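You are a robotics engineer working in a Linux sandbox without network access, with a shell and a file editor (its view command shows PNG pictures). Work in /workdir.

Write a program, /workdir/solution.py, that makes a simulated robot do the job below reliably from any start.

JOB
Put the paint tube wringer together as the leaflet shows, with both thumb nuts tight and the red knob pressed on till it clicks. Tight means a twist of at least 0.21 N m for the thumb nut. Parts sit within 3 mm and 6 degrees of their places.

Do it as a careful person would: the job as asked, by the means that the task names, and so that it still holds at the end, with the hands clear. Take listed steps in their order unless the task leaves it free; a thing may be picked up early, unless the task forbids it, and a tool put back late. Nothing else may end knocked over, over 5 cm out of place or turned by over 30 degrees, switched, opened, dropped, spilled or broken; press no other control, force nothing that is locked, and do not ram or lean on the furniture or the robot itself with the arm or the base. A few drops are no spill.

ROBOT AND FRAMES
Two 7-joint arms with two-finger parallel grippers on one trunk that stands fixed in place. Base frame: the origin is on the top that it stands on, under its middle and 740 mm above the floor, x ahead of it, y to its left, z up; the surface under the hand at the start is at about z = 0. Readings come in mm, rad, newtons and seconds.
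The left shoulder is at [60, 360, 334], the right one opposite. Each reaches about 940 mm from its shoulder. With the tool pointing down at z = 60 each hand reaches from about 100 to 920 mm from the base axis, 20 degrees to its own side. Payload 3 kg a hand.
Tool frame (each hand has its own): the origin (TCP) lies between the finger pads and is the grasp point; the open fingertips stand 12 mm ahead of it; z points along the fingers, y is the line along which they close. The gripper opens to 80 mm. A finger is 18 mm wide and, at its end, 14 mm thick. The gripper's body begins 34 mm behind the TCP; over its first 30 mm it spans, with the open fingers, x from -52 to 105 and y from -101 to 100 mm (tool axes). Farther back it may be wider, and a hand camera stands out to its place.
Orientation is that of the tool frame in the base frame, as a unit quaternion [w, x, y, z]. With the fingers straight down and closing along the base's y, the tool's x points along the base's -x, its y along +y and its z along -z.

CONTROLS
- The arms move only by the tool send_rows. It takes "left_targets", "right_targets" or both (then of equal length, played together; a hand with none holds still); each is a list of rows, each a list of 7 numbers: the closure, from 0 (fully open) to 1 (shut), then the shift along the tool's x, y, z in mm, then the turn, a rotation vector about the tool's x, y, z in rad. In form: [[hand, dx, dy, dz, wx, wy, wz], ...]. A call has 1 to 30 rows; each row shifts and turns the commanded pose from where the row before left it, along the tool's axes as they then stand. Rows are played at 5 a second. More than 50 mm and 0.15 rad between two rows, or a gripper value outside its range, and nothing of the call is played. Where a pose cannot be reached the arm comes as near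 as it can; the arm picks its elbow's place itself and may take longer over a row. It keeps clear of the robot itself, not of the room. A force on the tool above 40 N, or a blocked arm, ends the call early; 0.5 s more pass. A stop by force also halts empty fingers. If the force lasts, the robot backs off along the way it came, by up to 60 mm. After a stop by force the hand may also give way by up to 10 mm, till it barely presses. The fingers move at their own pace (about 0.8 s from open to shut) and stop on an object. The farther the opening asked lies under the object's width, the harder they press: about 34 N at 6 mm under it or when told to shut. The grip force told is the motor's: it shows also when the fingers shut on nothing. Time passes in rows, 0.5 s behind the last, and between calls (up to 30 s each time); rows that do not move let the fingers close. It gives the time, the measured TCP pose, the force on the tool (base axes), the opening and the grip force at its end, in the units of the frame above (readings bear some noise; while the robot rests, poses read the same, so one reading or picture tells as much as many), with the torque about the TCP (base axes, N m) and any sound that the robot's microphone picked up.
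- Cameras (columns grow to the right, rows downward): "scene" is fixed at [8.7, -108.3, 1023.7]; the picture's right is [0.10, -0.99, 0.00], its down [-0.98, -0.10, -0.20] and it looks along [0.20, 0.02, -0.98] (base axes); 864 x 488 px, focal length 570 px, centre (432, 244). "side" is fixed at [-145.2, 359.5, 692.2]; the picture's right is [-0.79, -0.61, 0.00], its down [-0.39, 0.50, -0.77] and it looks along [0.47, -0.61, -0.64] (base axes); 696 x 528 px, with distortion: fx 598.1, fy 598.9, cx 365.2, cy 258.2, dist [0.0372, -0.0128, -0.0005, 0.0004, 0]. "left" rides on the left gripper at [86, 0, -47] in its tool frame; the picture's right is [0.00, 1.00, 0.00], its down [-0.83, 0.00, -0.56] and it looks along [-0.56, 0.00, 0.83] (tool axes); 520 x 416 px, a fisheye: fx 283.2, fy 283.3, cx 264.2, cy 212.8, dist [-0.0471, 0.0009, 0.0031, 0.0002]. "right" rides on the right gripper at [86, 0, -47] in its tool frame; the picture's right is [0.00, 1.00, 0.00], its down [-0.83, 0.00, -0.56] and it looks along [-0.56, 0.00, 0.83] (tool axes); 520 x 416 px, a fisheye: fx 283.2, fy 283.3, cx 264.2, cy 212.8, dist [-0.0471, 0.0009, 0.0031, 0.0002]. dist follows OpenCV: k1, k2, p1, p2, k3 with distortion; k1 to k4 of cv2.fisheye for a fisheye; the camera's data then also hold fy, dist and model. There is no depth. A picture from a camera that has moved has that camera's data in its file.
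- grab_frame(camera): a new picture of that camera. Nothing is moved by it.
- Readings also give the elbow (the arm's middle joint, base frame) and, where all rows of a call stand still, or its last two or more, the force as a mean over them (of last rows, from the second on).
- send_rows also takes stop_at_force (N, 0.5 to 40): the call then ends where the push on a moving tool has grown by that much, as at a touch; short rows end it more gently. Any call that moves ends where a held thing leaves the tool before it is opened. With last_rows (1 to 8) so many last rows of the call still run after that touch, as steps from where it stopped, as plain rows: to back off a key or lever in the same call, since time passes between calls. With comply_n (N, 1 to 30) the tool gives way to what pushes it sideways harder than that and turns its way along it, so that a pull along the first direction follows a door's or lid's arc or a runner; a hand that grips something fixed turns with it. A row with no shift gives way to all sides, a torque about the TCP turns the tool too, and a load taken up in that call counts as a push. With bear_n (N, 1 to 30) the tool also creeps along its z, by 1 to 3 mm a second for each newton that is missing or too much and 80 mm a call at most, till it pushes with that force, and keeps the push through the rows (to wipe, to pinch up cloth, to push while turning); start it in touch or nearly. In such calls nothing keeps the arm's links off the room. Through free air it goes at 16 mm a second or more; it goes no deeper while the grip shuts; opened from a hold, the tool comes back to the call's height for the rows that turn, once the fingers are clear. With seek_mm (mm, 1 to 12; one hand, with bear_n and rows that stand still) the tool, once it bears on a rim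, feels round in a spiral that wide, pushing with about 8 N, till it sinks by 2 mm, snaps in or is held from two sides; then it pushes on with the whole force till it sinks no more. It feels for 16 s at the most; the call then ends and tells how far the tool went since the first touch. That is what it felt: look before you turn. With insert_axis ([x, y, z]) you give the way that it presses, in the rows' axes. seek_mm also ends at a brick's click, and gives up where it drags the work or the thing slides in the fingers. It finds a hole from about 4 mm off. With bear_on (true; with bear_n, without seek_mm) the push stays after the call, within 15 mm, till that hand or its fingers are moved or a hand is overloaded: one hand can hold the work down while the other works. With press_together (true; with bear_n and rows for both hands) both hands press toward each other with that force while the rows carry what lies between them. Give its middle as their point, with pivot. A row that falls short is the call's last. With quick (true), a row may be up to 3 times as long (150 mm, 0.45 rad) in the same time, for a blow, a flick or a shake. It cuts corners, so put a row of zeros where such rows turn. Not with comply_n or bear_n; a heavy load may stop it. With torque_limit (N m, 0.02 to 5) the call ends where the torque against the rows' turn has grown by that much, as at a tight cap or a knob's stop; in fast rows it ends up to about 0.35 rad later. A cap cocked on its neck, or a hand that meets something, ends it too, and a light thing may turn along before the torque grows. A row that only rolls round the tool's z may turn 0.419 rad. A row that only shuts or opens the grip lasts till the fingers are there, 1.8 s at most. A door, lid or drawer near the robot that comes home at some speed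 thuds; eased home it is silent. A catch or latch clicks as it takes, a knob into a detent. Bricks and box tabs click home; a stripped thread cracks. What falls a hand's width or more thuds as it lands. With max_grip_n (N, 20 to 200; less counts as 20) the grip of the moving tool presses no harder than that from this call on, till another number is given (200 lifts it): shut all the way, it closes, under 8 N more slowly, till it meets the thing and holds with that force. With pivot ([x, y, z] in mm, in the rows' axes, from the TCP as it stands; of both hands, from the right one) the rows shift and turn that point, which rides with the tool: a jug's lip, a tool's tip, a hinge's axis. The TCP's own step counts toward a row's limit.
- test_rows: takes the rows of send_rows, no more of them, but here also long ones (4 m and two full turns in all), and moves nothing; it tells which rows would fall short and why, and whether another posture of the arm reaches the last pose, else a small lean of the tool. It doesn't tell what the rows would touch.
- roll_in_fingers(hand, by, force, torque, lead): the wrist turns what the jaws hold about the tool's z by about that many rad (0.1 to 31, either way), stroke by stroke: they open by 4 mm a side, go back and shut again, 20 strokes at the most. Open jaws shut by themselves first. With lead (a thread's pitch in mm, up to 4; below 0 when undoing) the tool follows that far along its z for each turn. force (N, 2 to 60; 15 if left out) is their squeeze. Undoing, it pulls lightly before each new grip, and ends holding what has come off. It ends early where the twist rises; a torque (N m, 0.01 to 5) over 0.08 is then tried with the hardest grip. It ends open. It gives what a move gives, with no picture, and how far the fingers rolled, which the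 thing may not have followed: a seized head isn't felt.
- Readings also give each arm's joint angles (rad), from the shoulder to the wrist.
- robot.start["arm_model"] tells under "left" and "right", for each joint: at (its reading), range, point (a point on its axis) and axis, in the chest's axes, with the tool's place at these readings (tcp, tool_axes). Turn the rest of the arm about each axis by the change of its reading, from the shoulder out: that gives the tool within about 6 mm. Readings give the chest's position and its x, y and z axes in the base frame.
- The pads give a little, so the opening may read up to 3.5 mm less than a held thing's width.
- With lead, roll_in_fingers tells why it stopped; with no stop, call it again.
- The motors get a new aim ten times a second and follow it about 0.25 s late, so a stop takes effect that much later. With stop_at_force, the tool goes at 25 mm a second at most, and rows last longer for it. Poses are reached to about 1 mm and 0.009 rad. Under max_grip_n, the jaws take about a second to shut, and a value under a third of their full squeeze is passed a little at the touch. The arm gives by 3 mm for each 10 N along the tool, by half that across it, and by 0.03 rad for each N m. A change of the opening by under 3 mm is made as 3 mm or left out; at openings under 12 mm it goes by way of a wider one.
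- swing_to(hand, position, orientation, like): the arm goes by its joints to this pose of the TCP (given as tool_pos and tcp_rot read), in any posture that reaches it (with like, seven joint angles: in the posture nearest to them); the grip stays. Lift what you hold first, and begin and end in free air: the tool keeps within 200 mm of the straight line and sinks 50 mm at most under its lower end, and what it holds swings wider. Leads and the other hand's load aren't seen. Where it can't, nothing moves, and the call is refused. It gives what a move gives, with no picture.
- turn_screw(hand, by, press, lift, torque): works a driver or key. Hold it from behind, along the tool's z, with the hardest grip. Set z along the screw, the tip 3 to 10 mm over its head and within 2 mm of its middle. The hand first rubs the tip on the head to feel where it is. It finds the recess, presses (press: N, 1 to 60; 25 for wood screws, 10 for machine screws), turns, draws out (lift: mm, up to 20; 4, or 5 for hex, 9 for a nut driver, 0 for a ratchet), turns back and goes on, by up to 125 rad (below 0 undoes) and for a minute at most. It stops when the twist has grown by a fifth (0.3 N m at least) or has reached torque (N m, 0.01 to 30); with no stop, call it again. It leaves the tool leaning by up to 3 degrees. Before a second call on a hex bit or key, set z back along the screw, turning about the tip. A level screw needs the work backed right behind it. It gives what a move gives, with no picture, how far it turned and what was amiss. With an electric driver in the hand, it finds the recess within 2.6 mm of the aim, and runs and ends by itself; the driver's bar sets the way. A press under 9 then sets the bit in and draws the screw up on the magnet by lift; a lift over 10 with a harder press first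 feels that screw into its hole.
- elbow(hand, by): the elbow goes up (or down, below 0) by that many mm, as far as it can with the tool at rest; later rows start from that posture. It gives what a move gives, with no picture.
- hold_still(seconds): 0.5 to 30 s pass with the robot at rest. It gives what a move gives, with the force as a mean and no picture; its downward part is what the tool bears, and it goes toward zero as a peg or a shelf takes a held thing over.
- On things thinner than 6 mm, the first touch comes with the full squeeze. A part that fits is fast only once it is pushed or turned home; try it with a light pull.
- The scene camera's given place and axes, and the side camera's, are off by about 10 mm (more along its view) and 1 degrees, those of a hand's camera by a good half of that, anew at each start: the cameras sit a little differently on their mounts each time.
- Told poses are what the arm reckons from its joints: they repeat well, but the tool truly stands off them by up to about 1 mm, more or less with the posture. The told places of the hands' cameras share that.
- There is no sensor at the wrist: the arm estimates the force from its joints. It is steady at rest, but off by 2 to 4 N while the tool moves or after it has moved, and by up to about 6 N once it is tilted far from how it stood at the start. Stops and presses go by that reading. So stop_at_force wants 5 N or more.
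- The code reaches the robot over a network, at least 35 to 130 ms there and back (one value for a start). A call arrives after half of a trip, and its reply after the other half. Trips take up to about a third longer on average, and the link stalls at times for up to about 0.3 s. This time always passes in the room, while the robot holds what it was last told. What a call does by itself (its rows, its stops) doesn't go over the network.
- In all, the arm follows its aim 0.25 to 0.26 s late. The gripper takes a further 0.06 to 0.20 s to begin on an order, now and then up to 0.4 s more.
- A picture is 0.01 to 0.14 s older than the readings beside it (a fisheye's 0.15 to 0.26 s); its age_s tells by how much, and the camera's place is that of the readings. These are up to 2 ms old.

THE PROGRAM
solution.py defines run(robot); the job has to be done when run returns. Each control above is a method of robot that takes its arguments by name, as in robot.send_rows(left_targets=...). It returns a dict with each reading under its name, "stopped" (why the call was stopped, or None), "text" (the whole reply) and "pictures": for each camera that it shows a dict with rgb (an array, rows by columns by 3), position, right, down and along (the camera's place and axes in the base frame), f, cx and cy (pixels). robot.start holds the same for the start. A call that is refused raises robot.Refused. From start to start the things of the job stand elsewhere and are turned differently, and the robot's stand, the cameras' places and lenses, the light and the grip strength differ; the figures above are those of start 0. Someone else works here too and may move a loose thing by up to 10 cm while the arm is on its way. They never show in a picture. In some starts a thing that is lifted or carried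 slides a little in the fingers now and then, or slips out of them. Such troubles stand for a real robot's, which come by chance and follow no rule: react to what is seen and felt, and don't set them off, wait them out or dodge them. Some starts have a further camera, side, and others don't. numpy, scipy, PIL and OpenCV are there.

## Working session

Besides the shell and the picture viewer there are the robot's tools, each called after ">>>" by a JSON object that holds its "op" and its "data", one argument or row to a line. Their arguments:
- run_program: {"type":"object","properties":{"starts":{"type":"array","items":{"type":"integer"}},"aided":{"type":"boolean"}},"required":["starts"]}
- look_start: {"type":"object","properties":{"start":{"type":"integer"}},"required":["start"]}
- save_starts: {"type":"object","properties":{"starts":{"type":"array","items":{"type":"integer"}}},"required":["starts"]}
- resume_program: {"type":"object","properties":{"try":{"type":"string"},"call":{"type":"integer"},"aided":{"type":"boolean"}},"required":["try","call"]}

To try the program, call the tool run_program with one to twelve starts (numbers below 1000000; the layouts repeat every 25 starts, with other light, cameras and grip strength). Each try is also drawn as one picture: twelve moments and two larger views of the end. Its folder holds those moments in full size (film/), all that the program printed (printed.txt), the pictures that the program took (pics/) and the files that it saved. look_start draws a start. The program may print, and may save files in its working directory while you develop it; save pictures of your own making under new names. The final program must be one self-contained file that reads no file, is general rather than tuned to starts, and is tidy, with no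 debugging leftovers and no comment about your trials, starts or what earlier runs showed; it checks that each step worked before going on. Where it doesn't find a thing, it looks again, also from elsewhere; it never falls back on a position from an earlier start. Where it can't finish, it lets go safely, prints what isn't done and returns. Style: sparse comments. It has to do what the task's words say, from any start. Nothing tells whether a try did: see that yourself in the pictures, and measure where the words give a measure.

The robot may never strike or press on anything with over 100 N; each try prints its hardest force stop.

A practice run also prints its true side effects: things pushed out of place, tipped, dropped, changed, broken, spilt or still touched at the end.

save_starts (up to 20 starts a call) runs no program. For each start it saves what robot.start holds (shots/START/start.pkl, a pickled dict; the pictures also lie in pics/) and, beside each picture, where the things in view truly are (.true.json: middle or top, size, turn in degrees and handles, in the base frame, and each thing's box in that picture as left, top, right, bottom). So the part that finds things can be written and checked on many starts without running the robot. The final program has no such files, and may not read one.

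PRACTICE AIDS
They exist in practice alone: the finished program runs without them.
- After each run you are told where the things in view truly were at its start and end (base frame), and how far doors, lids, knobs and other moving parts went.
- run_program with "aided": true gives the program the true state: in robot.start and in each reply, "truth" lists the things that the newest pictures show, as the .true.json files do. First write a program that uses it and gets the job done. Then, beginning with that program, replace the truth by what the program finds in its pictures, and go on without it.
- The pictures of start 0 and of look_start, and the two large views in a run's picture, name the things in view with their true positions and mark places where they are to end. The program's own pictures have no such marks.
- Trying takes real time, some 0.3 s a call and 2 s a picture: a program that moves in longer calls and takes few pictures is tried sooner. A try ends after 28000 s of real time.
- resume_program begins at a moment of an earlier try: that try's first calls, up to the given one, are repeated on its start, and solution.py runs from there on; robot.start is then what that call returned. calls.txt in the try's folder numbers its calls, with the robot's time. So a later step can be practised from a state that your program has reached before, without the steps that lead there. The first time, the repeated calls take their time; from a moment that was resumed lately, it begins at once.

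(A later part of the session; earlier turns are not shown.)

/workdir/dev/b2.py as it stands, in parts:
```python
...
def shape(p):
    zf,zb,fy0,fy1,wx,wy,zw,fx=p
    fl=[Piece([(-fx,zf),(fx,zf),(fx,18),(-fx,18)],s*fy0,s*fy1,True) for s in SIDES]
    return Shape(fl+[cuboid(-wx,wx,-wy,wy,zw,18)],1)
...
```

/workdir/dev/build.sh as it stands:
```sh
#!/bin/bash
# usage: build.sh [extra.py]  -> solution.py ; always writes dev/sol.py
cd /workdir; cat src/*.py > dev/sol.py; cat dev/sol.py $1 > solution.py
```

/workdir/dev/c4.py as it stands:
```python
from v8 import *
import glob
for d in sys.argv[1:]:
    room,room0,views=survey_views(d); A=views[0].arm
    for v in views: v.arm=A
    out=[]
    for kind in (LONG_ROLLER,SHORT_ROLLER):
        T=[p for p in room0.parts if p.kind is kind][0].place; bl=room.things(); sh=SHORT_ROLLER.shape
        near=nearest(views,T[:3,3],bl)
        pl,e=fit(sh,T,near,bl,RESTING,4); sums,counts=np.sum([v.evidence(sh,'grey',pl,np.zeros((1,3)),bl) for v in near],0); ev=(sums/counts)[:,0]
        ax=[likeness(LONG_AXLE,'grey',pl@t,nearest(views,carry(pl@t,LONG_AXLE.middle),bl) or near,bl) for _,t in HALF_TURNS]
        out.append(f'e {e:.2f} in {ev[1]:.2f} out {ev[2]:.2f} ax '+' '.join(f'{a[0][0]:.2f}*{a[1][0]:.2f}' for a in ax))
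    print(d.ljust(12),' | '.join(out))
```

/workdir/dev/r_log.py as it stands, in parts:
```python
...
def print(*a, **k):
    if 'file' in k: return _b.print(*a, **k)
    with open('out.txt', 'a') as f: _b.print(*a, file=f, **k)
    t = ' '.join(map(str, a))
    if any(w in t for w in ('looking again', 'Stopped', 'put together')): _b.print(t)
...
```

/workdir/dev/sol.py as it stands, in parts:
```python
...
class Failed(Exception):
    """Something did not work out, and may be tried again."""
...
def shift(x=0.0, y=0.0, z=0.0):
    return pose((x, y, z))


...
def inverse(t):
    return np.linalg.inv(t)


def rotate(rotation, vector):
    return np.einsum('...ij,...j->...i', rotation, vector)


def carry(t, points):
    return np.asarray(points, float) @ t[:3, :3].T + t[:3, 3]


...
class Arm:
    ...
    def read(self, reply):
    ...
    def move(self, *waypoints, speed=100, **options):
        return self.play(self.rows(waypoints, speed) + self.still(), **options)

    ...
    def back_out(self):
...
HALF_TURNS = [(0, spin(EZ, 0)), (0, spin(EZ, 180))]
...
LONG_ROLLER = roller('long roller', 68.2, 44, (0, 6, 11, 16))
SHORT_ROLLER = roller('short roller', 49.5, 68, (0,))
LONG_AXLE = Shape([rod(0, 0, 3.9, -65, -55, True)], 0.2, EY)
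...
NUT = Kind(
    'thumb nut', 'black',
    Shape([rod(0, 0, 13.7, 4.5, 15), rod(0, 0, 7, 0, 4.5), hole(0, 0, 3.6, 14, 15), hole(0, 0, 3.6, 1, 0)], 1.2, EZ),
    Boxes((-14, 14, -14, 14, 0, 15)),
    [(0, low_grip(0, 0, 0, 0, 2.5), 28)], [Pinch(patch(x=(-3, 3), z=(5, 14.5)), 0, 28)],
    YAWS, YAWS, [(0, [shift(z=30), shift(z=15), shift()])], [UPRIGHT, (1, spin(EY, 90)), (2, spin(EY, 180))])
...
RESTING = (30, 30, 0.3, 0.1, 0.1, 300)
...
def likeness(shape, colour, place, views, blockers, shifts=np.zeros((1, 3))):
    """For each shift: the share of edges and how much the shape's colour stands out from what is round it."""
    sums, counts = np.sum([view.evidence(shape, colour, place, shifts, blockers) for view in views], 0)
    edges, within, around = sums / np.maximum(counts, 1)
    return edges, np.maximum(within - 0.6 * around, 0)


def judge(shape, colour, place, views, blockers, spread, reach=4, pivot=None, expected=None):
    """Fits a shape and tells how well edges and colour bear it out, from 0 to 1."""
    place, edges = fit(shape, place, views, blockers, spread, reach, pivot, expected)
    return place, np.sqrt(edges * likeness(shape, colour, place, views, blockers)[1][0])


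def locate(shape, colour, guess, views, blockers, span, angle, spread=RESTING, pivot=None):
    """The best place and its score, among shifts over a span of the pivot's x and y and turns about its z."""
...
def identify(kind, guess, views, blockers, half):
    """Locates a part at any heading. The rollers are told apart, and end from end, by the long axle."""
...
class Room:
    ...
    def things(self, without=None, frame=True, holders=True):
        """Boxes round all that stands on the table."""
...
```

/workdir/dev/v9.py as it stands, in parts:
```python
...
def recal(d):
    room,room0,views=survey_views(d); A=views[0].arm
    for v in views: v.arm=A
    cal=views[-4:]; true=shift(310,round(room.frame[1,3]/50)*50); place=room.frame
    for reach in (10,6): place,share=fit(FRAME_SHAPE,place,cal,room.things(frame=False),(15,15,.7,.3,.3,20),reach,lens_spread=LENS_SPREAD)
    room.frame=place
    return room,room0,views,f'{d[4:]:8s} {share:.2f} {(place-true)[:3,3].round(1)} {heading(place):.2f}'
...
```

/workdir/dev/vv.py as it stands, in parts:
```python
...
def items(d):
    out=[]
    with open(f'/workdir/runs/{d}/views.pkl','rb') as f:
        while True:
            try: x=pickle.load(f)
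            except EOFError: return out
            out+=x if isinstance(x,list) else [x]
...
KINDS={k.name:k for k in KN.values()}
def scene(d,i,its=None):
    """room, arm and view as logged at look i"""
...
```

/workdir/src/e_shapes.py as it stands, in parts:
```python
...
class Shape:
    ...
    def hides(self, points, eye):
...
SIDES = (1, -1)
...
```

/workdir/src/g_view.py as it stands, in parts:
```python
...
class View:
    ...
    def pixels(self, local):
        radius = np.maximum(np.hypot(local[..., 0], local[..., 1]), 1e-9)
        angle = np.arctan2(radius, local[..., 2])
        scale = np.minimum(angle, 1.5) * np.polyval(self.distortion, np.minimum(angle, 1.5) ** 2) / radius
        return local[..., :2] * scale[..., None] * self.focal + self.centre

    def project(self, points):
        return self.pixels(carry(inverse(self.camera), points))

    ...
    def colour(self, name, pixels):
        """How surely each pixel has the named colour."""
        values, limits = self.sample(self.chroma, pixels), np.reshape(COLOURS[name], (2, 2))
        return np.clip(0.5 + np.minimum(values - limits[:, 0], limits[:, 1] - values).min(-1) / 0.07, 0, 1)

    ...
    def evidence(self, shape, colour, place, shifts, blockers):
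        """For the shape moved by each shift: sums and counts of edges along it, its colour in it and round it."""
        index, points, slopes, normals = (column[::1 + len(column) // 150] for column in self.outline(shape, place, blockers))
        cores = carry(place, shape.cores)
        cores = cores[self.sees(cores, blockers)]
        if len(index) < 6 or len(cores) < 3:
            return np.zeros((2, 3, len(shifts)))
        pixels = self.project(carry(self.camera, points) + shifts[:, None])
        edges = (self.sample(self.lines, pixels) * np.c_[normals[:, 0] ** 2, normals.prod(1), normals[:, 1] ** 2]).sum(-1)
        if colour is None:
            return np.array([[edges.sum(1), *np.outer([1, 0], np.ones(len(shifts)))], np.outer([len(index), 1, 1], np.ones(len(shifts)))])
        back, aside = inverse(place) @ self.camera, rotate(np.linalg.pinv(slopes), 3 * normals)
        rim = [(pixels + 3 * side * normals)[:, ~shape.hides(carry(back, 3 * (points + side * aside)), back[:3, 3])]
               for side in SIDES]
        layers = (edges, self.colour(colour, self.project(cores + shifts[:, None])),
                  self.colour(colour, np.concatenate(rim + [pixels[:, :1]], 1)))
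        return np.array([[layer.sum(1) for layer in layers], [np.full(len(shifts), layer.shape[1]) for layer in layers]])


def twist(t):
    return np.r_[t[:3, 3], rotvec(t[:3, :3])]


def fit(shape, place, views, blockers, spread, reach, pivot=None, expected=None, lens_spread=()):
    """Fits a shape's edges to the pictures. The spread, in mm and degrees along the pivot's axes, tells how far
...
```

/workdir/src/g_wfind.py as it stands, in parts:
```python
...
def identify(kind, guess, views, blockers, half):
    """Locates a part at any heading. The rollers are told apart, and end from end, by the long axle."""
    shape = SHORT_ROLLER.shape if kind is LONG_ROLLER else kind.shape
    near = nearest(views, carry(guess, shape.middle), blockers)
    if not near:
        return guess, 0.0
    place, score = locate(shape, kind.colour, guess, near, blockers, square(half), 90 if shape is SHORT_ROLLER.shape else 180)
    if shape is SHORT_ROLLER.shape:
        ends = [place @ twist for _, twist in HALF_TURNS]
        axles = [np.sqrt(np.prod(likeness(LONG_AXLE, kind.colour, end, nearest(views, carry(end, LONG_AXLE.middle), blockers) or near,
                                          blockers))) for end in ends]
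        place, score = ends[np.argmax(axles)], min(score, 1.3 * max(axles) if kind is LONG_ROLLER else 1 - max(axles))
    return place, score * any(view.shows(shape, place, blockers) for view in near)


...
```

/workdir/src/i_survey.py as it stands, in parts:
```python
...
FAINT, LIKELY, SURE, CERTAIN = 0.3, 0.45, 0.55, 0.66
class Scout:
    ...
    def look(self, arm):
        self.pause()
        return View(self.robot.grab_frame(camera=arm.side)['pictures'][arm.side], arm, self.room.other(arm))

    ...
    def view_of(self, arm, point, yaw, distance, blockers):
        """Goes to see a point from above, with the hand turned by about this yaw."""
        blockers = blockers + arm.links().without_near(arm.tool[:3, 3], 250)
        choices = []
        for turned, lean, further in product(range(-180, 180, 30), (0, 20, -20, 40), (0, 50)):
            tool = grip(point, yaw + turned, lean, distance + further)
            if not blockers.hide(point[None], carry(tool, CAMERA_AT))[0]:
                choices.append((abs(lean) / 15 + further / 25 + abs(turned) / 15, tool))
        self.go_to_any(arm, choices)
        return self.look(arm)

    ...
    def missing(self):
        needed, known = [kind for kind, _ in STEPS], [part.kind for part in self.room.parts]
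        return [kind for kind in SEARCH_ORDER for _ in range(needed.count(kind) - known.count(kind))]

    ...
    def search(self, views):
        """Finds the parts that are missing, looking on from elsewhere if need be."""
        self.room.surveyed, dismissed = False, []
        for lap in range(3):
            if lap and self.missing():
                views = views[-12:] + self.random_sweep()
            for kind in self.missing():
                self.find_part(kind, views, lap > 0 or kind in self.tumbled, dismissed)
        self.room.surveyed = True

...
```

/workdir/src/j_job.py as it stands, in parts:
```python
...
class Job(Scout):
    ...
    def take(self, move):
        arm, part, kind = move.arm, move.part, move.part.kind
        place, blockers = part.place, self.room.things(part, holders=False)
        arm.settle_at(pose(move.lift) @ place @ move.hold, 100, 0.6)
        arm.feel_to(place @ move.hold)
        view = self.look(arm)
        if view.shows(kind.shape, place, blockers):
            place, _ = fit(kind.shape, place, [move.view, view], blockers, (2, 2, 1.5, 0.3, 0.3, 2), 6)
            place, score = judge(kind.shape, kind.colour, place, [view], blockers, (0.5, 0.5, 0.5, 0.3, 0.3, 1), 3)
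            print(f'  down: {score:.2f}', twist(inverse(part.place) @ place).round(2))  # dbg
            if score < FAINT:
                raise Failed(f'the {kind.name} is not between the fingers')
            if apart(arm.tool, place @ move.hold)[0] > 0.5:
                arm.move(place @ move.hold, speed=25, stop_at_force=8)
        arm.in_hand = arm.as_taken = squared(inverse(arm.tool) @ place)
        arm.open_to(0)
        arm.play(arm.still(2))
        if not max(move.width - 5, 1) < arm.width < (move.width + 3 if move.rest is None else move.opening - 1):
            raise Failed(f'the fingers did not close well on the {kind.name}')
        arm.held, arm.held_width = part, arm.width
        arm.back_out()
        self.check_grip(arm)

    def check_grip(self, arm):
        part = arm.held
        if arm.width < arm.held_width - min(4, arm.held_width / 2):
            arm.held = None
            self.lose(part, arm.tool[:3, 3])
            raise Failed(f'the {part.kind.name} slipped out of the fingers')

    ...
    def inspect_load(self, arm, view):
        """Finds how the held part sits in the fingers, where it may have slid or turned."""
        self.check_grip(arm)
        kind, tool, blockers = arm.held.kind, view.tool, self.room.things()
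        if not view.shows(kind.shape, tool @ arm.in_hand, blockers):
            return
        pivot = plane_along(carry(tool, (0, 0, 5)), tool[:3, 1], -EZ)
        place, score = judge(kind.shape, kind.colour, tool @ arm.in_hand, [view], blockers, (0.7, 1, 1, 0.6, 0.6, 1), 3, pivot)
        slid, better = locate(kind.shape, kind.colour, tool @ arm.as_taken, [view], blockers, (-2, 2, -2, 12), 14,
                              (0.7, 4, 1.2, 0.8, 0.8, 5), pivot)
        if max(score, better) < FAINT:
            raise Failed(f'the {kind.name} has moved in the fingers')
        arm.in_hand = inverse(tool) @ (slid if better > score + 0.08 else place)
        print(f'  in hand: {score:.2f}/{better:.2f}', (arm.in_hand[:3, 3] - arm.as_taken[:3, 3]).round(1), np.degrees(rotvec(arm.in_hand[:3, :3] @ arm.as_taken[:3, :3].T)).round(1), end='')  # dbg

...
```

```bash
cd /workdir/dev; cat l.py; python l.py 031_start16 88 110 | cut -c1-330
```

```text
import sys,re
d,a,b=sys.argv[1:4]; L=open(f'/workdir/runs/{d}/log.txt').read().split('\n'); on=False
for l in L:
    m=re.match(r'(\d+) ',l)
    if m: on=int(a)<=int(m[1])<=int(b)
    if not on: continue
    l=re.sub(r'(\.\d{3})\d+',r'\1',l).replace('right_','').replace('left_','L_')
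    l=re.sub(r'\| (elbow|joint angles|L_elbow|L_joint angles)[^|]*','',l)
    print(l[:14]+'..'+l[-110:] if m and len(l)>130 else l[:700])
88 send_rows {'targets': [[1.0, -0.205, 0.338, 0.795, -0.002, 0.002, -0.003], [1.0, 0.0, 0.0, 0.0, 0.0, 0.0, 0.0]]} 
    clock: 145.2 | tool_pos: [305.5, -352.9, 114.9] | tcp_rot: [-0.168, 0.712, -0.68, -0.05] | wrist_force: [0.4, -1.1, -0.8] | moment: [0.31, 0.08, -0.04] | gripper_width: 23.2 | finger_force: 26.7 | right joints allow a turn about the tool's z of: [1.92, -4.363]
89 send_rows {'targets': [[1.0, 0.149, -0.548, -1.075, 0.003, -0.003, -0.002], [1.0, 0.0, 0.0, 0.0, 0.0, 0.0, 0.0]]} 
    clock: 146.2 | tool_pos: [306.3, -353.8, 116.5] | tcp_rot: [-0.172, 0.715, -0.676, -0.051] | wrist_force: [-0.4, 0.3, -1.7] | moment: [0.12, 0.12, -0.1] | gripper_width: 23.2 | finger_force: 26.8 | right joints allow a turn about the tool's z of: [1.92, -4.363]
90 send_rows {'targets': [[1.0, -0.284, 0.495, 0.577, 0.000, 0.004, 0.007], [1.0, 0.0, 0.0, 0.0, 0.0, 0.0, 0.0]]} 
    clock: 147.3 | tool_pos: [305.7, -352.8, 116.2] | tcp_rot: [-0.168, 0.712, -0.68, -0.05] | wrist_force: [-0.1, -0.2, -1.1] | moment: [0.15, 0.16, -0.02] | gripper_width: 23.2 | finger_force: 27.3 | right joints allow a turn about the tool's z of: [1.92, -4.363]
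91 send_rows 7.., 0.506, 2.770, 1.247e-17, -1.722e-17, 4.027e-19], [1.0, 0.0, 0.0, 0.0, 0.0, 0.0, 0.0]], 'stop_at_force': 14} 
    clock: 149.7 | tool_pos: [307.4, -352.8, 96.9] | tcp_rot: [-0.168, 0.714, -0.678, -0.05] | wrist_force: [2.9, 3.4, 0.0] | moment: [0.04, -0.01, 0.01] | gripper_width: 23.2 | finger_force: 26.9 | right joints allow a turn about the tool's z of: [2.269, -4.363] | stopped in row 9 (right hand): the force on the tool changed by 
92 send_rows 1.., 0.484, 2.637, -1.387e-17, 5.380e-17, 5.632e-18], [1.0, 0.0, 0.0, 0.0, 0.0, 0.0, 0.0]], 'stop_at_force': 14} 
    clock: 152.3 | tool_pos: [305.2, -354.1, 75.7] | tcp_rot: [-0.17, 0.71, -0.682, -0.051] | wrist_force: [-2.4, 0.3, 3.2] | moment: [-0.17, -0.19, -0.04] | gripper_width: 23.2 | finger_force: 26.9 | right joints allow a turn about the tool's z of: [1.047, -4.363] | stopped in row 10 (right hand): the force on the tool changed 
93 send_rows 8.., 0.418, 2.278, 7.818e-18, -4.601e-17, 1.842e-18], [1.0, 0.0, 0.0, 0.0, 0.0, 0.0, 0.0]], 'stop_at_force': 14} 
    clock: 153.7 | tool_pos: [305.3, -354.8, 75.2] | tcp_rot: [-0.17, 0.71, -0.682, -0.051] | wrist_force: [-1.4, -1.1, 3.8] | moment: [-0.08, 0.06, -0.22] | gripper_width: 23.2 | finger_force: 27.5 | right joints allow a turn about the tool's z of: [1.047, -4.363] | stopped in row 3 (right hand): the force on the tool changed b
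94 send_rows ,..0.0], [1.0, 0.0, 0.0, 0.0, 0.0, 0.0, 0.0]], 'bear_n': 12, 'seek_mm': 3, 'insert_axis': [0.307, 0.171, 0.935]} 
    clock: 170.9 | tool_pos: [303.9, -356.2, 73.3] | tcp_rot: [-0.167, 0.721, -0.671, -0.047] | wrist_force: [-8.0, -2.4, 2.1] | mean force: [-1.11, 0.6, 6.51] | moment: [0.12, 0.18, -0.41] | gripper_width: 23.2 | finger_force: 26.9 | right joints allow a turn about the tool's z of: [0.873, -4.363] | the right tool went since th
95 send_rows 7.., 0.434, 2.294, 3.829e-17, 5.217e-17, -2.259e-17], [1.0, 0.0, 0.0, 0.0, 0.0, 0.0, 0.0]], 'stop_at_force': 14} 
    clock: 172.1 | tool_pos: [304.2, -356.3, 73.1] | tcp_rot: [-0.167, 0.72, -0.672, -0.049] | wrist_force: [-2.6, -1.7, -0.3] | moment: [0.12, 0.14, -0.33] | gripper_width: 23.2 | finger_force: 27.2 | right joints allow a turn about the tool's z of: [1.047, -4.363] | stopped in row 3 (right hand): the force on the tool changed 
96 send_rows ,..0.0], [1.0, 0.0, 0.0, 0.0, 0.0, 0.0, 0.0]], 'bear_n': 12, 'seek_mm': 3, 'insert_axis': [0.298, 0.174, 0.938]} 
    clock: 189.1 | tool_pos: [303.7, -355.9, 73.0] | tcp_rot: [-0.161, 0.73, -0.662, -0.055] | wrist_force: [-1.0, 3.4, 1.8] | mean force: [-0.82, 0.5, 6.17] | moment: [-0.01, 0.35, -0.49] | gripper_width: 23.2 | finger_force: 27.0 | right joints allow a turn about the tool's z of: [2.618, -4.363] | the right tool went since the
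97 send_rows 3..1.0, -3.135, -1.876, -7.863, 0.004, 0.000, 0.009], [1.0, 0.0, 0.0, 0.0, 0.0, 0.0, 0.0]], 'stop_at_force': 15} 
    clock: 190.8 | tool_pos: [303.2, -353.5, 86.3] | tcp_rot: [-0.163, 0.72, -0.672, -0.058] | wrist_force: [-2.6, 8.0, 4.2] | moment: [0.32, 0.42, -0.42] | gripper_width: 23.6 | finger_force: 27.3 | right joints allow a turn about the tool's z of: [2.443, -4.363] | stopped in row 3 (right hand): the force on the tool changed by
98 send_rows 4..1.0, -1.350, -1.076, -3.924, 0.003, 0.000, 0.002], [1.0, 0.0, 0.0, 0.0, 0.0, 0.0, 0.0]], 'stop_at_force': 25} 
    clock: 193.0 | tool_pos: [303.9, -352.9, 114.2] | tcp_rot: [-0.169, 0.715, -0.676, -0.048] | wrist_force: [-7.5, 2.2, -1.7] | moment: [0.04, 0.41, -0.52] | gripper_width: 24.0 | finger_force: 27.8 | right joints allow a turn about the tool's z of: [2.094, -4.363]
99 send_rows 0...0, -1.324, -3.585, -1.295, -0.001, 0.085, 0.014], [1.0, 0.0, 0.0, 0.0, 0.0, 0.0, 0.0]], 'stop_at_force': 15} 
    clock: 194.3 | tool_pos: [307.9, -350.6, 118.5] | tcp_rot: [-0.11, 0.703, -0.703, 0.01] | wrist_force: [-11.2, 3.4, -1.6] | moment: [0.02, 0.52, -0.54] | gripper_width: 24.4 | finger_force: 26.4 | right joints allow a turn about the tool's z of: [1.047, -4.189]
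100 swing_to tation': [-0.047, 0.812, -0.480, 0.326], 'like': [1.794, 0.159, -2.086, 2.505, -2.287, -0.069, -0.016]} 
    clock: 196.0 | tool_pos: [311.5, -354.9, 124.3] | tcp_rot: [-0.091, 0.715, -0.693, 0.013] | wrist_force: [-15.1, 0.0, -1.3] | moment: [0.11, 0.43, -0.45] | gripper_width: 26.4 | finger_force: 26.6 | stops so far: 1, the hardest at 44 N | stopped (right hand): the force on the tool passed its limit at 44 N (the readings are f
101 swing_to entation': [-0.096, 0.731, -0.661, 0.135], 'like': [1.595, 0.098, -2.026, 2.701, -2.275, -0.246, 0.231]} 
    clock: 197.3 | tool_pos: [391.9, -417.3, 144.1] | tcp_rot: [-0.099, 0.731, -0.663, 0.133] | wrist_force: [-1.1, 0.8, 0.0] | moment: [-0.05, 0.03, -0.19] | gripper_width: 23.2 | finger_force: 26.8 | stops so far: 1, the hardest at 44 N
REFUSED swing_to {'hand': 'right', 'position': [471.975, -420.908, 155.218], 'orientation': [0.192, -0.581, 0.784, -0.098], 'like': [1.218, -0.371, -1.709, 2.737, -1.440, 0.082, -0.413]} it found no way there; nothing moved
102 swing_to tion': [0.161, -0.658, 0.723, -0.129], 'like': [1.410, -0.139, -1.869, 2.716, -1.873, -0.084, -0.074]} 
    clock: 199.1 | tool_pos: [440.4, -407.1, 140.5] | tcp_rot: [0.164, -0.658, 0.723, -0.131] | wrist_force: [-1.2, 2.0, -0.3] | moment: [-0.14, 0.02, -0.28] | gripper_width: 23.2 | finger_force: 27.5 | stops so far: 1, the hardest at 44 N
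103 swing_to rientation': [0.192, -0.581, 0.784, -0.098], 'like': [1.218, -0.371, -1.709, 2.737, -1.440, 0.082, -0.413]} 
    clock: 200.5 | tool_pos: [471.8, -421.1, 155.0] | tcp_rot: [0.192, -0.581, 0.785, -0.1] | wrist_force: [-1.0, 2.4, -0.4] | moment: [-0.17, 0.11, -0.29] | gripper_width: 23.2 | finger_force: 26.9 | stops so far: 1, the hardest at 44 N
104 swing_to rientation': [-0.103, -0.503, 0.835, 0.197], 'like': [0.920, -1.183, -1.272, 2.928, -0.768, 1.417, -0.479]} 
    clock: 203.1 | tool_pos: [278.5, -350.6, 182.7] | tcp_rot: [-0.104, -0.505, 0.834, 0.199] | wrist_force: [-1.9, 0.5, -0.9] | moment: [0.18, -0.1, -0.09] | gripper_width: 23.2 | finger_force: 26.8 | stops so far: 1, the hardest at 44 N
105 swing_to orientation': [-0.012, -0.674, 0.699, 0.234], 'like': [1.044, -0.872, -1.481, 2.881, -0.724, 1.047, -1.127]} 
    clock: 204.8 | tool_pos: [310.1, -350.7, 130.6] | tcp_rot: [-0.019, -0.665, 0.707, 0.241] | wrist_force: [-15.4, 7.8, 8.9] | moment: [0.01, 0.41, -0.5] | gripper_width: 26.8 | finger_force: 27.1 | stops so far: 1, the hardest at 44 N
106 test_rows ..11.876, -1.881e-17, 4.136e-18, -5.768e-20], [1.0, 4.018, -4.537, 11.876, -1.881e-17, 4.136e-18, -5.768e-20]]} 
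    every row is in reach
107 hold_still {'seconds': 0.5} 
    clock: 206.0 | tool_pos: [310.1, -350.9, 130.5] | tcp_rot: [-0.019, -0.664, 0.707, 0.241] | wrist_force: [-14.9, 7.6, 8.2] | mean force: [-14.87, 7.92, 8.26] | moment: [0.02, 0.4, -0.49] | gripper_width: 26.8 | finger_force: 27.1 | stops so far: 1, the hardest at 44 N
108 grab_frame {'camera': 'right'} 
    taken
109 send_rows .. [1.0, 3.225, -3.349, 8.322, 0.007, 0.001, -0.004], [1.0, 0.0, 0.0, 0.0, 0.0, 0.0, 0.0]], 'stop_at_force': 8} 
    clock: 208.2 | tool_pos: [307.9, -348.6, 116.3] | tcp_rot: [-0.02, -0.662, 0.71, 0.237] | wrist_force: [-8.5, 1.6, 1.8] | moment: [0.1, 0.29, -0.35] | gripper_width: 28.0 | finger_force: 27.0 | right joints allow a turn about the tool's z of: [3.84, -2.793] | stops so far: 1, the hardest at 44 N | stopped in row 3 (right han
110 hold_still {'seconds': 0.5} 
    clock: 209.3 | tool_pos: [307.9, -348.6, 116.3] | tcp_rot: [-0.02, -0.662, 0.71, 0.237] | wrist_force: [-8.6, 1.7, 1.8] | mean force: [-8.61, 1.65, 1.83] | moment: [0.09, 0.29, -0.34] | gripper_width: 28.0 | finger_force: 26.7 | stops so far: 1, the hardest at 44 N
```

```bash
cd /workdir; python - <<'E'
def sub(p,a,b):
    s=open(p).read(); assert s.count(a)==1,(p,a,s.count(a)); open(p,'w').write(s.replace(a,b))
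sub('src/g_view.py','''        if colour is None:
            return np.array([[edges.sum(1), *np.outer([1, 0], np.ones(len(shifts)))], np.outer([len(index), 1, 1], np.ones(len(shifts)))])
        back, aside = inverse(place) @ self.camera, rotate(np.linalg.pinv(slopes), 3 * normals)
        rim = [(pixels + 3 * side * normals)[:, ~shape.hides(carry(back, 3 * (points + side * aside)), back[:3, 3])]
               for side in SIDES]
        layers = (edges, self.colour(colour, self.project(cores + shifts[:, None])),
                  self.colour(colour, np.concatenate(rim + [pixels[:, :1]], 1)))
''','''        layers = edges, np.ones_like(edges), np.zeros_like(edges)
        if colour:
            back, aside = inverse(place) @ self.camera, rotate(np.linalg.pinv(slopes), 3 * normals)
            rim = [(pixels + 3 * side * normals)[:, ~shape.hides(carry(back, 3 * (points + side * aside)), back[:3, 3])]
                   for side in SIDES]
            layers = (edges, self.colour(colour, self.project(cores + shifts[:, None])),
                      self.colour(colour, np.concatenate(rim + [pixels[:, :1]], 1)))
''')
sub('src/j_job.py','''        place, score = judge(kind.shape, kind.colour, tool @ arm.in_hand, [view], blockers, (0.7, 1, 1, 0.6, 0.6, 1), 3, pivot)
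        slid, better = locate(kind.shape, kind.colour, tool @ arm.as_taken, [view], blockers, (-2, 2, -2, 12), 14,
                              (0.7, 4, 1.2, 0.8, 0.8, 5), pivot)
        if max(score, better) < FAINT:
            raise Failed(f'the {kind.name} has moved in the fingers')
        arm.in_hand = inverse(tool) @ (slid if better > score + 0.08 else place)
''','''        # From so close, bright parts mirror their surroundings, and only edges count.
        place, score = judge(kind.shape, None, tool @ arm.in_hand, [view], blockers, (0.7, 1, 1, 0.6, 0.6, 1), 3, pivot)
        for span, angle in (((-2, 2, -2, 12), 14), ((-6, 6, -6, 14), 40)):
            slid, better = locate(kind.shape, None, tool @ arm.as_taken, [view], blockers, span, angle,
                                  (0.7, 4, 1.2, 0.8, 0.8, angle / 3), pivot)
            print(f'  in hand: {score:.2f}/{better:.2f}', end='')  # dbg
            if better > score + 0.05:
                place, score = slid, better
            if score > 0.8:
                break
        if score < 0.62:
            raise Failed(f'the {kind.name} has moved in the fingers')
        arm.in_hand = inverse(tool) @ place
''')
sub('src/j_job.py',"print(f'  in hand: {score:.2f}/{better:.2f}', (arm.in_hand","print('', (arm.in_hand")
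sub('src/j_job.py','''            place, _ = fit(kind.shape, place, [move.view, view], blockers, (2, 2, 1.5, 0.3, 0.3, 2), 6)
            place, score = judge(kind.shape, kind.colour, place, [view], blockers, (0.5, 0.5, 0.5, 0.3, 0.3, 1), 3)
            print(f'  down: {score:.2f}', twist(inverse(part.place) @ place).round(2))  # dbg
            if score < FAINT:
''','''            place, _ = fit(kind.shape, place, [move.view, view], blockers, (2, 2, 1.5, 0.3, 0.3, 2), 6)
            place, edges = fit(kind.shape, place, [view], blockers, (0.5, 0.5, 0.5, 0.3, 0.3, 1), 3)
            print(f'  down: {edges:.2f}', twist(inverse(part.place) @ place).round(2))  # dbg
            if edges < 0.55 and likeness(kind.shape, kind.colour, place, [view], blockers)[1][0] < 0.25:
''')
sub('src/j_job.py','''                self.check_grip(arm)
                arm.back_out()
        if part.kind is NUT:''','''                self.check_grip(arm)
                arm.back_out()
                arm.move(shift(z=25) @ arm.tool, speed=50, stop_at_force=15)
                self.inspect_load(arm, self.look(arm))
        if part.kind is NUT:''')
sub('src/i_survey.py',"(0, 20, -20, 40), (0, 50)","(0, 15, -20, -40), (0, 50)")
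sub('src/i_survey.py',"choices.append((abs(lean) / 15 + further / 25 + abs(turned) / 15, tool))","choices.append((max(lean / 8, -lean / 20) + further / 25 + abs(turned) / 15, tool))")
sub('src/i_survey.py','''            if lap and self.missing():''','''            if (lap or not views) and self.missing():''')
E
dev/build.sh; cd dev; cat > c5.py <<'E'
from v8 import *
# examine views of a run, scored again
d=sys.argv[1]; its=items(d); kind=KINDS[sys.argv[2]]; idx=list(map(int,sys.argv[3:]))
views=[scene(d,i,its)[2] for i in idx]; room=scene(d,idx[0],its)[0]
T=[p for k,p in room.truth if k is kind][0]; bl=room.things(holders=False); sh=SHORT_ROLLER.shape
for vs in [views]+[[v] for v in views]:
    pl,e=fit(sh,T,vs,bl,RESTING,6); sums,counts=np.sum([v.evidence(sh,'grey',pl,np.zeros((1,3)),bl) for v in vs],0); ev=(sums/np.maximum(counts,1))[:,0]
    ax=[likeness(LONG_AXLE,'grey',pl@t,vs,bl) for _,t in HALF_TURNS]
    print(f'e {e:.2f} in {ev[1]:.2f} out {ev[2]:.2f} ax '+' '.join(f'{a[0][0]:.2f}*{a[1][0]:.2f}' for a in ax),(pl-T)[:3,3].round(1))
for off in (0,9):
  print(identify(kind,T@shift(y=-off),views,bl,13)[1])
E
python c5.py 031_start16 'long roller' 18 19 20; python c5.py 031_start21 'long roller' 10 11 12; python c4.py $(ls ../runs | grep -E '^031')
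```

```text
e 0.65 in 0.97 out 0.16 ax 0.32*0.68 0.07*0.00 [0.4 0.2 0.6]
e 0.68 in 1.00 out 0.03 ax 0.38*0.76 0.06*0.00 [0.7 0.1 0.1]
e 0.68 in 0.99 out 0.11 ax 0.35*0.66 0.08*0.00 [ 1.1 -0.1  0.3]
e 0.62 in 0.90 out 0.26 ax 0.31*0.71 0.07*0.00 [-1.   0.5  0.2]
0.6019154882306159
0.6010269798262239
e 0.61 in 0.77 out 0.13 ax 0.37*0.30 0.13*0.00 [-0.1  0.7  0. ]
e 0.63 in 1.00 out 0.13 ax 0.41*0.66 0.10*0.00 [ 0.1  1.1 -0.1]
e 0.69 in 0.68 out 0.08 ax 0.35*0.58 0.12*0.00 [-0.2 -0.6  0.2]
e 0.60 in 0.77 out 0.13 ax 0.35*0.00 0.17*0.15 [-0.1  0.8 -0.4]
0.43280126310999695
0.4367908330547988
031_start10  e 0.74 in 1.00 out 0.19 ax 0.39*0.70 0.08*0.00 | e 0.70 in 0.91 out 0.13 ax 0.10*0.00 0.08*0.00
031_start11  e 0.67 in 0.95 out 0.12 ax 0.46*0.81 0.17*0.02 | e 0.71 in 0.96 out 0.05 ax 0.32*0.00 0.17*0.08
031_start13  e 0.73 in 0.99 out 0.17 ax 0.41*0.53 0.15*0.00 | e 0.70 in 0.94 out 0.26 ax 0.15*0.10 0.22*0.00
031_start16  e 0.69 in 1.00 out 0.12 ax 0.58*0.90 0.13*0.00 | e 0.73 in 0.96 out 0.03 ax 0.21*0.00 0.13*0.00
031_start18  e 0.74 in 1.00 out 0.21 ax 0.40*0.78 0.11*0.00 | e 0.76 in 0.92 out 0.03 ax 0.18*0.00 0.12*0.00
031_start21  e 0.68 in 0.86 out 0.17 ax 0.52*0.71 0.19*0.04 | e 0.72 in 0.65 out 0.29 ax 0.19*0.20 0.26*0.00
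031_start6   e 0.66 in 0.96 out 0.15 ax 0.50*0.74 0.15*0.00 | e 0.68 in 0.93 out 0.23 ax 0.22*0.00 0.17*0.00
031_start9   e 0.69 in 1.00 out 0.08 ax 0.53*0.80 0.15*0.08 | e 0.75 in 1.00 out 0.03 ax 0.23*0.00 0.21*0.00
```

```bash
cd /workdir; python - <<'E'
def sub(p,a,b):
    s=open(p).read(); assert s.count(a)==1,(p,a,s.count(a)); open(p,'w').write(s.replace(a,b))
sub('src/g_wfind.py',"place, score = ends[np.argmax(axles)], min(score, 1.3 * max(axles) if kind is LONG_ROLLER else 1 - max(axles))",
"""long = np.clip(5 * max(axles) - 1, 0, 1)
        place, score = ends[np.argmax(axles)], min(score, long if kind is LONG_ROLLER else 1 - long)""")
E
dev/build.sh; cd dev; sed -i 's/true=shift(310,/true=shift(260 if d.endswith("start21") else 310,/' v9.py; (python v9.py $(ls ../runs | grep -E '^031') > o1.txt &  python v9.py $(ls ../runs | grep -E '^030_start7|^027_start(0|1|12|3|4|8)$') > o2.txt; wait); cat o1.txt o2.txt
```

```text
start10  0.74 [ 0.6  0.1 -0. ] -0.04 long 0.81/0.00 shor 0.81/0.00 red 0.77/0.00 brid 0.96/0.00 tube 0.82/0.00 bras 0.87/0.00 bras 0.88/0.00 thum 0.90/0.00 thum 0.94/0.00 22s
start11  0.71 [-0.1 -0.2  0.7] 0.21 long 0.73/0.00 shor 0.84/0.00 red 0.77/0.00 !!1mm,3deg brid 0.96/0.00 tube 0.86/0.00 bras 0.90/0.00 bras 0.90/0.00 thum 0.90/0.00 thum 0.92/0.00 29s
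start13  0.72 [ 0.1 -0.2  1.1] -0.08 long 0.80/0.00 shor 0.83/0.00 red 0.78/0.00 brid 0.99/0.00 tube 0.79/0.00 bras 0.83/0.00 bras 0.91/0.00 thum 0.85/0.00 thum 0.92/0.00 22s
start16  0.77 [-0.5 -0.  -0. ] 0.11 long 0.79/0.00 shor 0.83/0.00 red 0.78/0.00 brid 0.99/0.00 tube 0.85/0.00 bras 0.72/0.00 bras 0.71/0.24 thum 0.93/0.00 thum 0.95/0.00 30s
start18  0.73 [0.1 0.  1. ] 0.28 long 0.80/0.00 shor 0.74/0.00 red 0.74/0.00 brid 0.96/0.00 tube 0.91/0.00 bras 0.87/0.00 bras 0.90/0.00 thum 0.94/0.00 thum 0.94/0.00 32s
start21  0.69 [0.2 0.2 0.8] -0.12 long 0.72/0.00 shor 0.64/0.00 red 0.77/0.00 brid 0.95/0.00 tube 0.87/0.00 bras 0.79/0.00 bras 0.78/0.20 thum 0.91/0.00 thum 0.87/0.00 40s
start6   0.73 [-0.1  0.1  1.2] -0.14 long 0.73/0.00 shor 0.74/0.00 red 0.82/0.00 brid 0.99/0.00 tube 0.83/0.00 bras 0.76/0.00 bras 0.75/0.00 thum 0.91/0.00 thum 0.92/0.00 37s
start9   0.72 [0.2 0.5 0.3] -0.00 long 0.82/0.00 shor 0.89/0.00 red 0.73/0.00 brid 0.96/0.00 tube 0.83/0.00 bras 0.87/0.00 bras 0.83/0.00 thum 0.88/0.00 thum 0.93/0.00 22s
start0   0.76 [ 0.1 -0.4  1.1] -0.05 long 0.73/0.00 shor 0.80/0.00 !!3mm,1deg red 0.68/0.00 brid 0.97/0.00 tube 0.73/0.32 bras 0.85/0.00 bras 0.74/0.00 thum 0.91/0.00 thum 0.92/0.00 32s
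start1   0.73 [-1.  -0.5  0.2] -0.09 long 0.80/0.00 shor 0.86/0.00 red 0.80/0.00 brid 0.96/0.00 tube 0.82/0.00 bras 0.83/0.00 bras 0.82/0.00 thum 0.93/0.00 thum 0.96/0.00 24s
start12  0.70 [ 0.1  0.2 -0.1] 0.43 long 0.76/0.00 shor 0.74/0.00 red 0.76/0.00 brid 0.99/0.00 tube 0.83/0.00 bras 0.80/0.00 bras 0.84/0.00 thum 0.90/0.00 thum 0.92/0.00 38s
start3   0.75 [0.  0.3 0.4] 0.14 long 0.78/0.00 shor 0.79/0.00 red 0.78/0.00 !!2mm,4deg brid 0.93/0.00 tube 0.91/0.00 bras 0.85/0.00 bras 0.80/0.00 thum 0.96/0.00 thum 0.94/0.00 31s
start4   0.70 [-0.2 -0.1  1.1] 0.04 long 0.72/0.00 shor 0.72/0.40 red 0.77/0.34 brid 0.99/0.00 tube 0.80/0.00 bras 0.81/0.00 bras 0.82/0.00 !!2mm,3deg thum 0.87/0.00 thum 0.90/0.00 30s
start8   0.68 [0.  0.1 0.7] 0.15 long 0.72/0.00 shor 0.75/0.00 red 0.71/0.00 brid 0.95/0.00 tube 0.75/0.27 bras 0.76/0.00 bras 0.73/0.20 thum 0.81/0.00 thum 0.83/0.00 47s
start7   0.77 [-0.6 -0.9 -0.5] 0.02 long 0.76/0.20 shor 0.80/0.00 red 0.80/0.00 brid 0.96/0.00 tube 0.88/0.00 bras 0.90/0.00 bras 0.85/0.00 thum 0.95/0.00 thum 0.92/0.00 28s
```

```bash
cd /workdir; ls; ls src dev; wc -l src/*; cat dev/res.sh dev/build.sh; cat dev/r_log.py
```

```text
dev
out
pics
runs
shots
solution.py
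src
start0
dev:
__pycache__
b1.py
b2.py
build.sh
c1.py
c2.py
c3.py
c4.py
c5.py
cal.py
cam.py
e1.py
e2.py
e3.py
e4.pkl
e4.py
e5.py
e6.py
f1.py
f2.py
fit0.py
fr.py
frame5.pkl
j_job_old.py
kin0.py
l.py
lay.py
list.py
o1.txt
o2.txt
p1.py
p10.py
p11.py
p12.py
p13.py
p2.py
p3.py
p4.py
p5.py
p6.py
p7.py
p8.py
p9.py
r_log.py
r_m.py
r_p.py
r_probe.py
r_s.py
r_survey.py
r_t.py
raw.py
res.sh
s.py
self.pkl
sol.py
st.py
t1.py
v0.py
v1.py
v10.py
v2.py
v3.py
v4.py
v5.py
v6.py
v7.py
v8.py
v9.py
vv.py
w1.py
w2.py
w3.py
w4.py
x0.py
z.py
z2.py
zz.py

src:
a_math.py
b_kin.py
c_room.py
d_arm.py
e_shapes.py
f_kinds.py
g_view.py
g_wfind.py
h_plan.py
i_survey.py
j_job.py
    97 src/a_math.py
   134 src/b_kin.py
   198 src/c_room.py
   119 src/d_arm.py
   106 src/e_shapes.py
   147 src/f_kinds.py
   163 src/g_view.py
   123 src/g_wfind.py
   206 src/h_plan.py
   234 src/i_survey.py
   402 src/j_job.py
  1929 total
#!/bin/bash
# res.sh TRY STEP CALL | res.sh (fresh)
cd /workdir; if [ -n "$1" ]; then echo "$1 $2 $3" > dev/resume.txt; else rm -f dev/resume.txt; fi; dev/build.sh dev/r_log.py
#!/bin/bash
# usage: build.sh [extra.py]  -> solution.py ; always writes dev/sol.py
cd /workdir; cat src/*.py > dev/sol.py; cat dev/sol.py $1 > solution.py


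import pickle as _pickle, os as _os, time as _time, builtins as _b, traceback as _tb
_views, _short = [], []
def print(*a, **k):
    if 'file' in k: return _b.print(*a, **k)
    with open('out.txt', 'a') as f: _b.print(*a, file=f, **k)
    t = ' '.join(map(str, a))
    if any(w in t for w in ('looking again', 'Stopped', 'put together')): _b.print(t)
def _logged(self, arm):
    reply = self.robot.hold_still(seconds=0.5)
    for each in self.room.arms: each.read(reply)
    o = self.robot.grab_frame(camera=arm.side); pic = o['pictures'][arm.side]
    r = self.room
    state = dict(lens=arm.lens, frame=r.frame, leaflet=r.leaflet, cradle=r.cradle, chock=r.chock, span=r.span, parts=[(p.kind.name, p.place, p.mounted) for p in r.parts],
                 held=arm.held and r.parts.index(arm.held), in_hand=getattr(arm, 'in_hand', None), call=self.robot.n)
    with open('views.pkl', 'ab') as f:
        _pickle.dump((pic, {k: v for k, v in reply.items() if k != 'pictures'}, o.get('truth'), arm.side, state), f)
    _views.append(0); print(f'#{len(_views) - 1}', end=' ')
    return View(pic, arm, self.room.other(arm))
Scout.look = _logged

class _Spy:
    def __init__(self, robot): self.robot, self.start, self.Refused, self.n = robot, robot.start, robot.Refused, 0
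    def __getattr__(self, name):
        def call(**k):
            try: r = getattr(self.robot, name)(**k)
            except self.Refused as e:
                print('R', end=' ')
                with open('log.txt', 'a') as f: print('REFUSED', name, k, e, file=f)
                raise
            self.n += 1
            with open('log.txt', 'a') as f: print(self.n, name, str(k)[-250:], '\n   ', ' | '.join(l for l in r.get('text', '').split('\n') if not l.startswith(('chest', 'left_' if k.get('hand', 'left' if 'left_targets' in k else '') != 'left' else 'right_'))), file=f)
            if 'heard' in r.get('text', ''): print('<' + r['text'].partition('heard:')[2].partition('\n')[0] + f' @{self.n}>', end=' ')
            return r
        return call

_KINDS = {k.name: k for k, _ in STEPS}
class _P(_pickle.Pickler):
    def persistent_id(self, o):
        return o.name if isinstance(o, Kind) else 'robot' if isinstance(o, _Spy) else 'C:' + o.__name__ if isinstance(o, type) and globals().get(o.__name__) is o and o.__module__ == __name__ else None
class _U(_pickle.Unpickler):
    def persistent_load(self, i): return self.spy if i == 'robot' else globals()[i[2:]] if i.startswith('C:') else _KINDS[i]
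_step = Job.step
def _saved(self, kind, seat):
    i = next(i for i, s in enumerate(STEPS) if s[1] is seat)
    with open(f'state{i}.pkl', 'wb') as f: _P(f).dump(self)
    print(f'[step {i} call {self.robot.n} cpu {_time.process_time():.0f}]', end=' ')
    return _step(self, kind, seat)
Job.step = _saved
_recover, _count = Job.recover, []
def _limited(self):
    _count.append(0)
    if len(_count) > 9: raise Stuck('too many recoveries (dev)')
    print(f'[recover call {self.robot.n}]', end=' ')
    _recover(self)
Job.recover = _limited
_run = run
def run(robot):
    np.set_printoptions(suppress=True)
    spy = _Spy(robot)
    if not _os.path.exists('/workdir/dev/resume.txt'): return _run(spy)
    d, i, n, *first = open('/workdir/dev/resume.txt').read().split(); spy.n = int(n)
    with open(f'/workdir/runs/{d}/state{i}.pkl', 'rb') as f:
        u = _U(f); u.spy = spy; job = u.load()
    job.pause()
    try:
        for kind, seat in STEPS[int((first or [i])[0]):int(first[1]) if len(first) > 1 else None]: job.step(kind, seat)
    except Stuck as e: print('Stopped', e)
    job.park(job.right)
```

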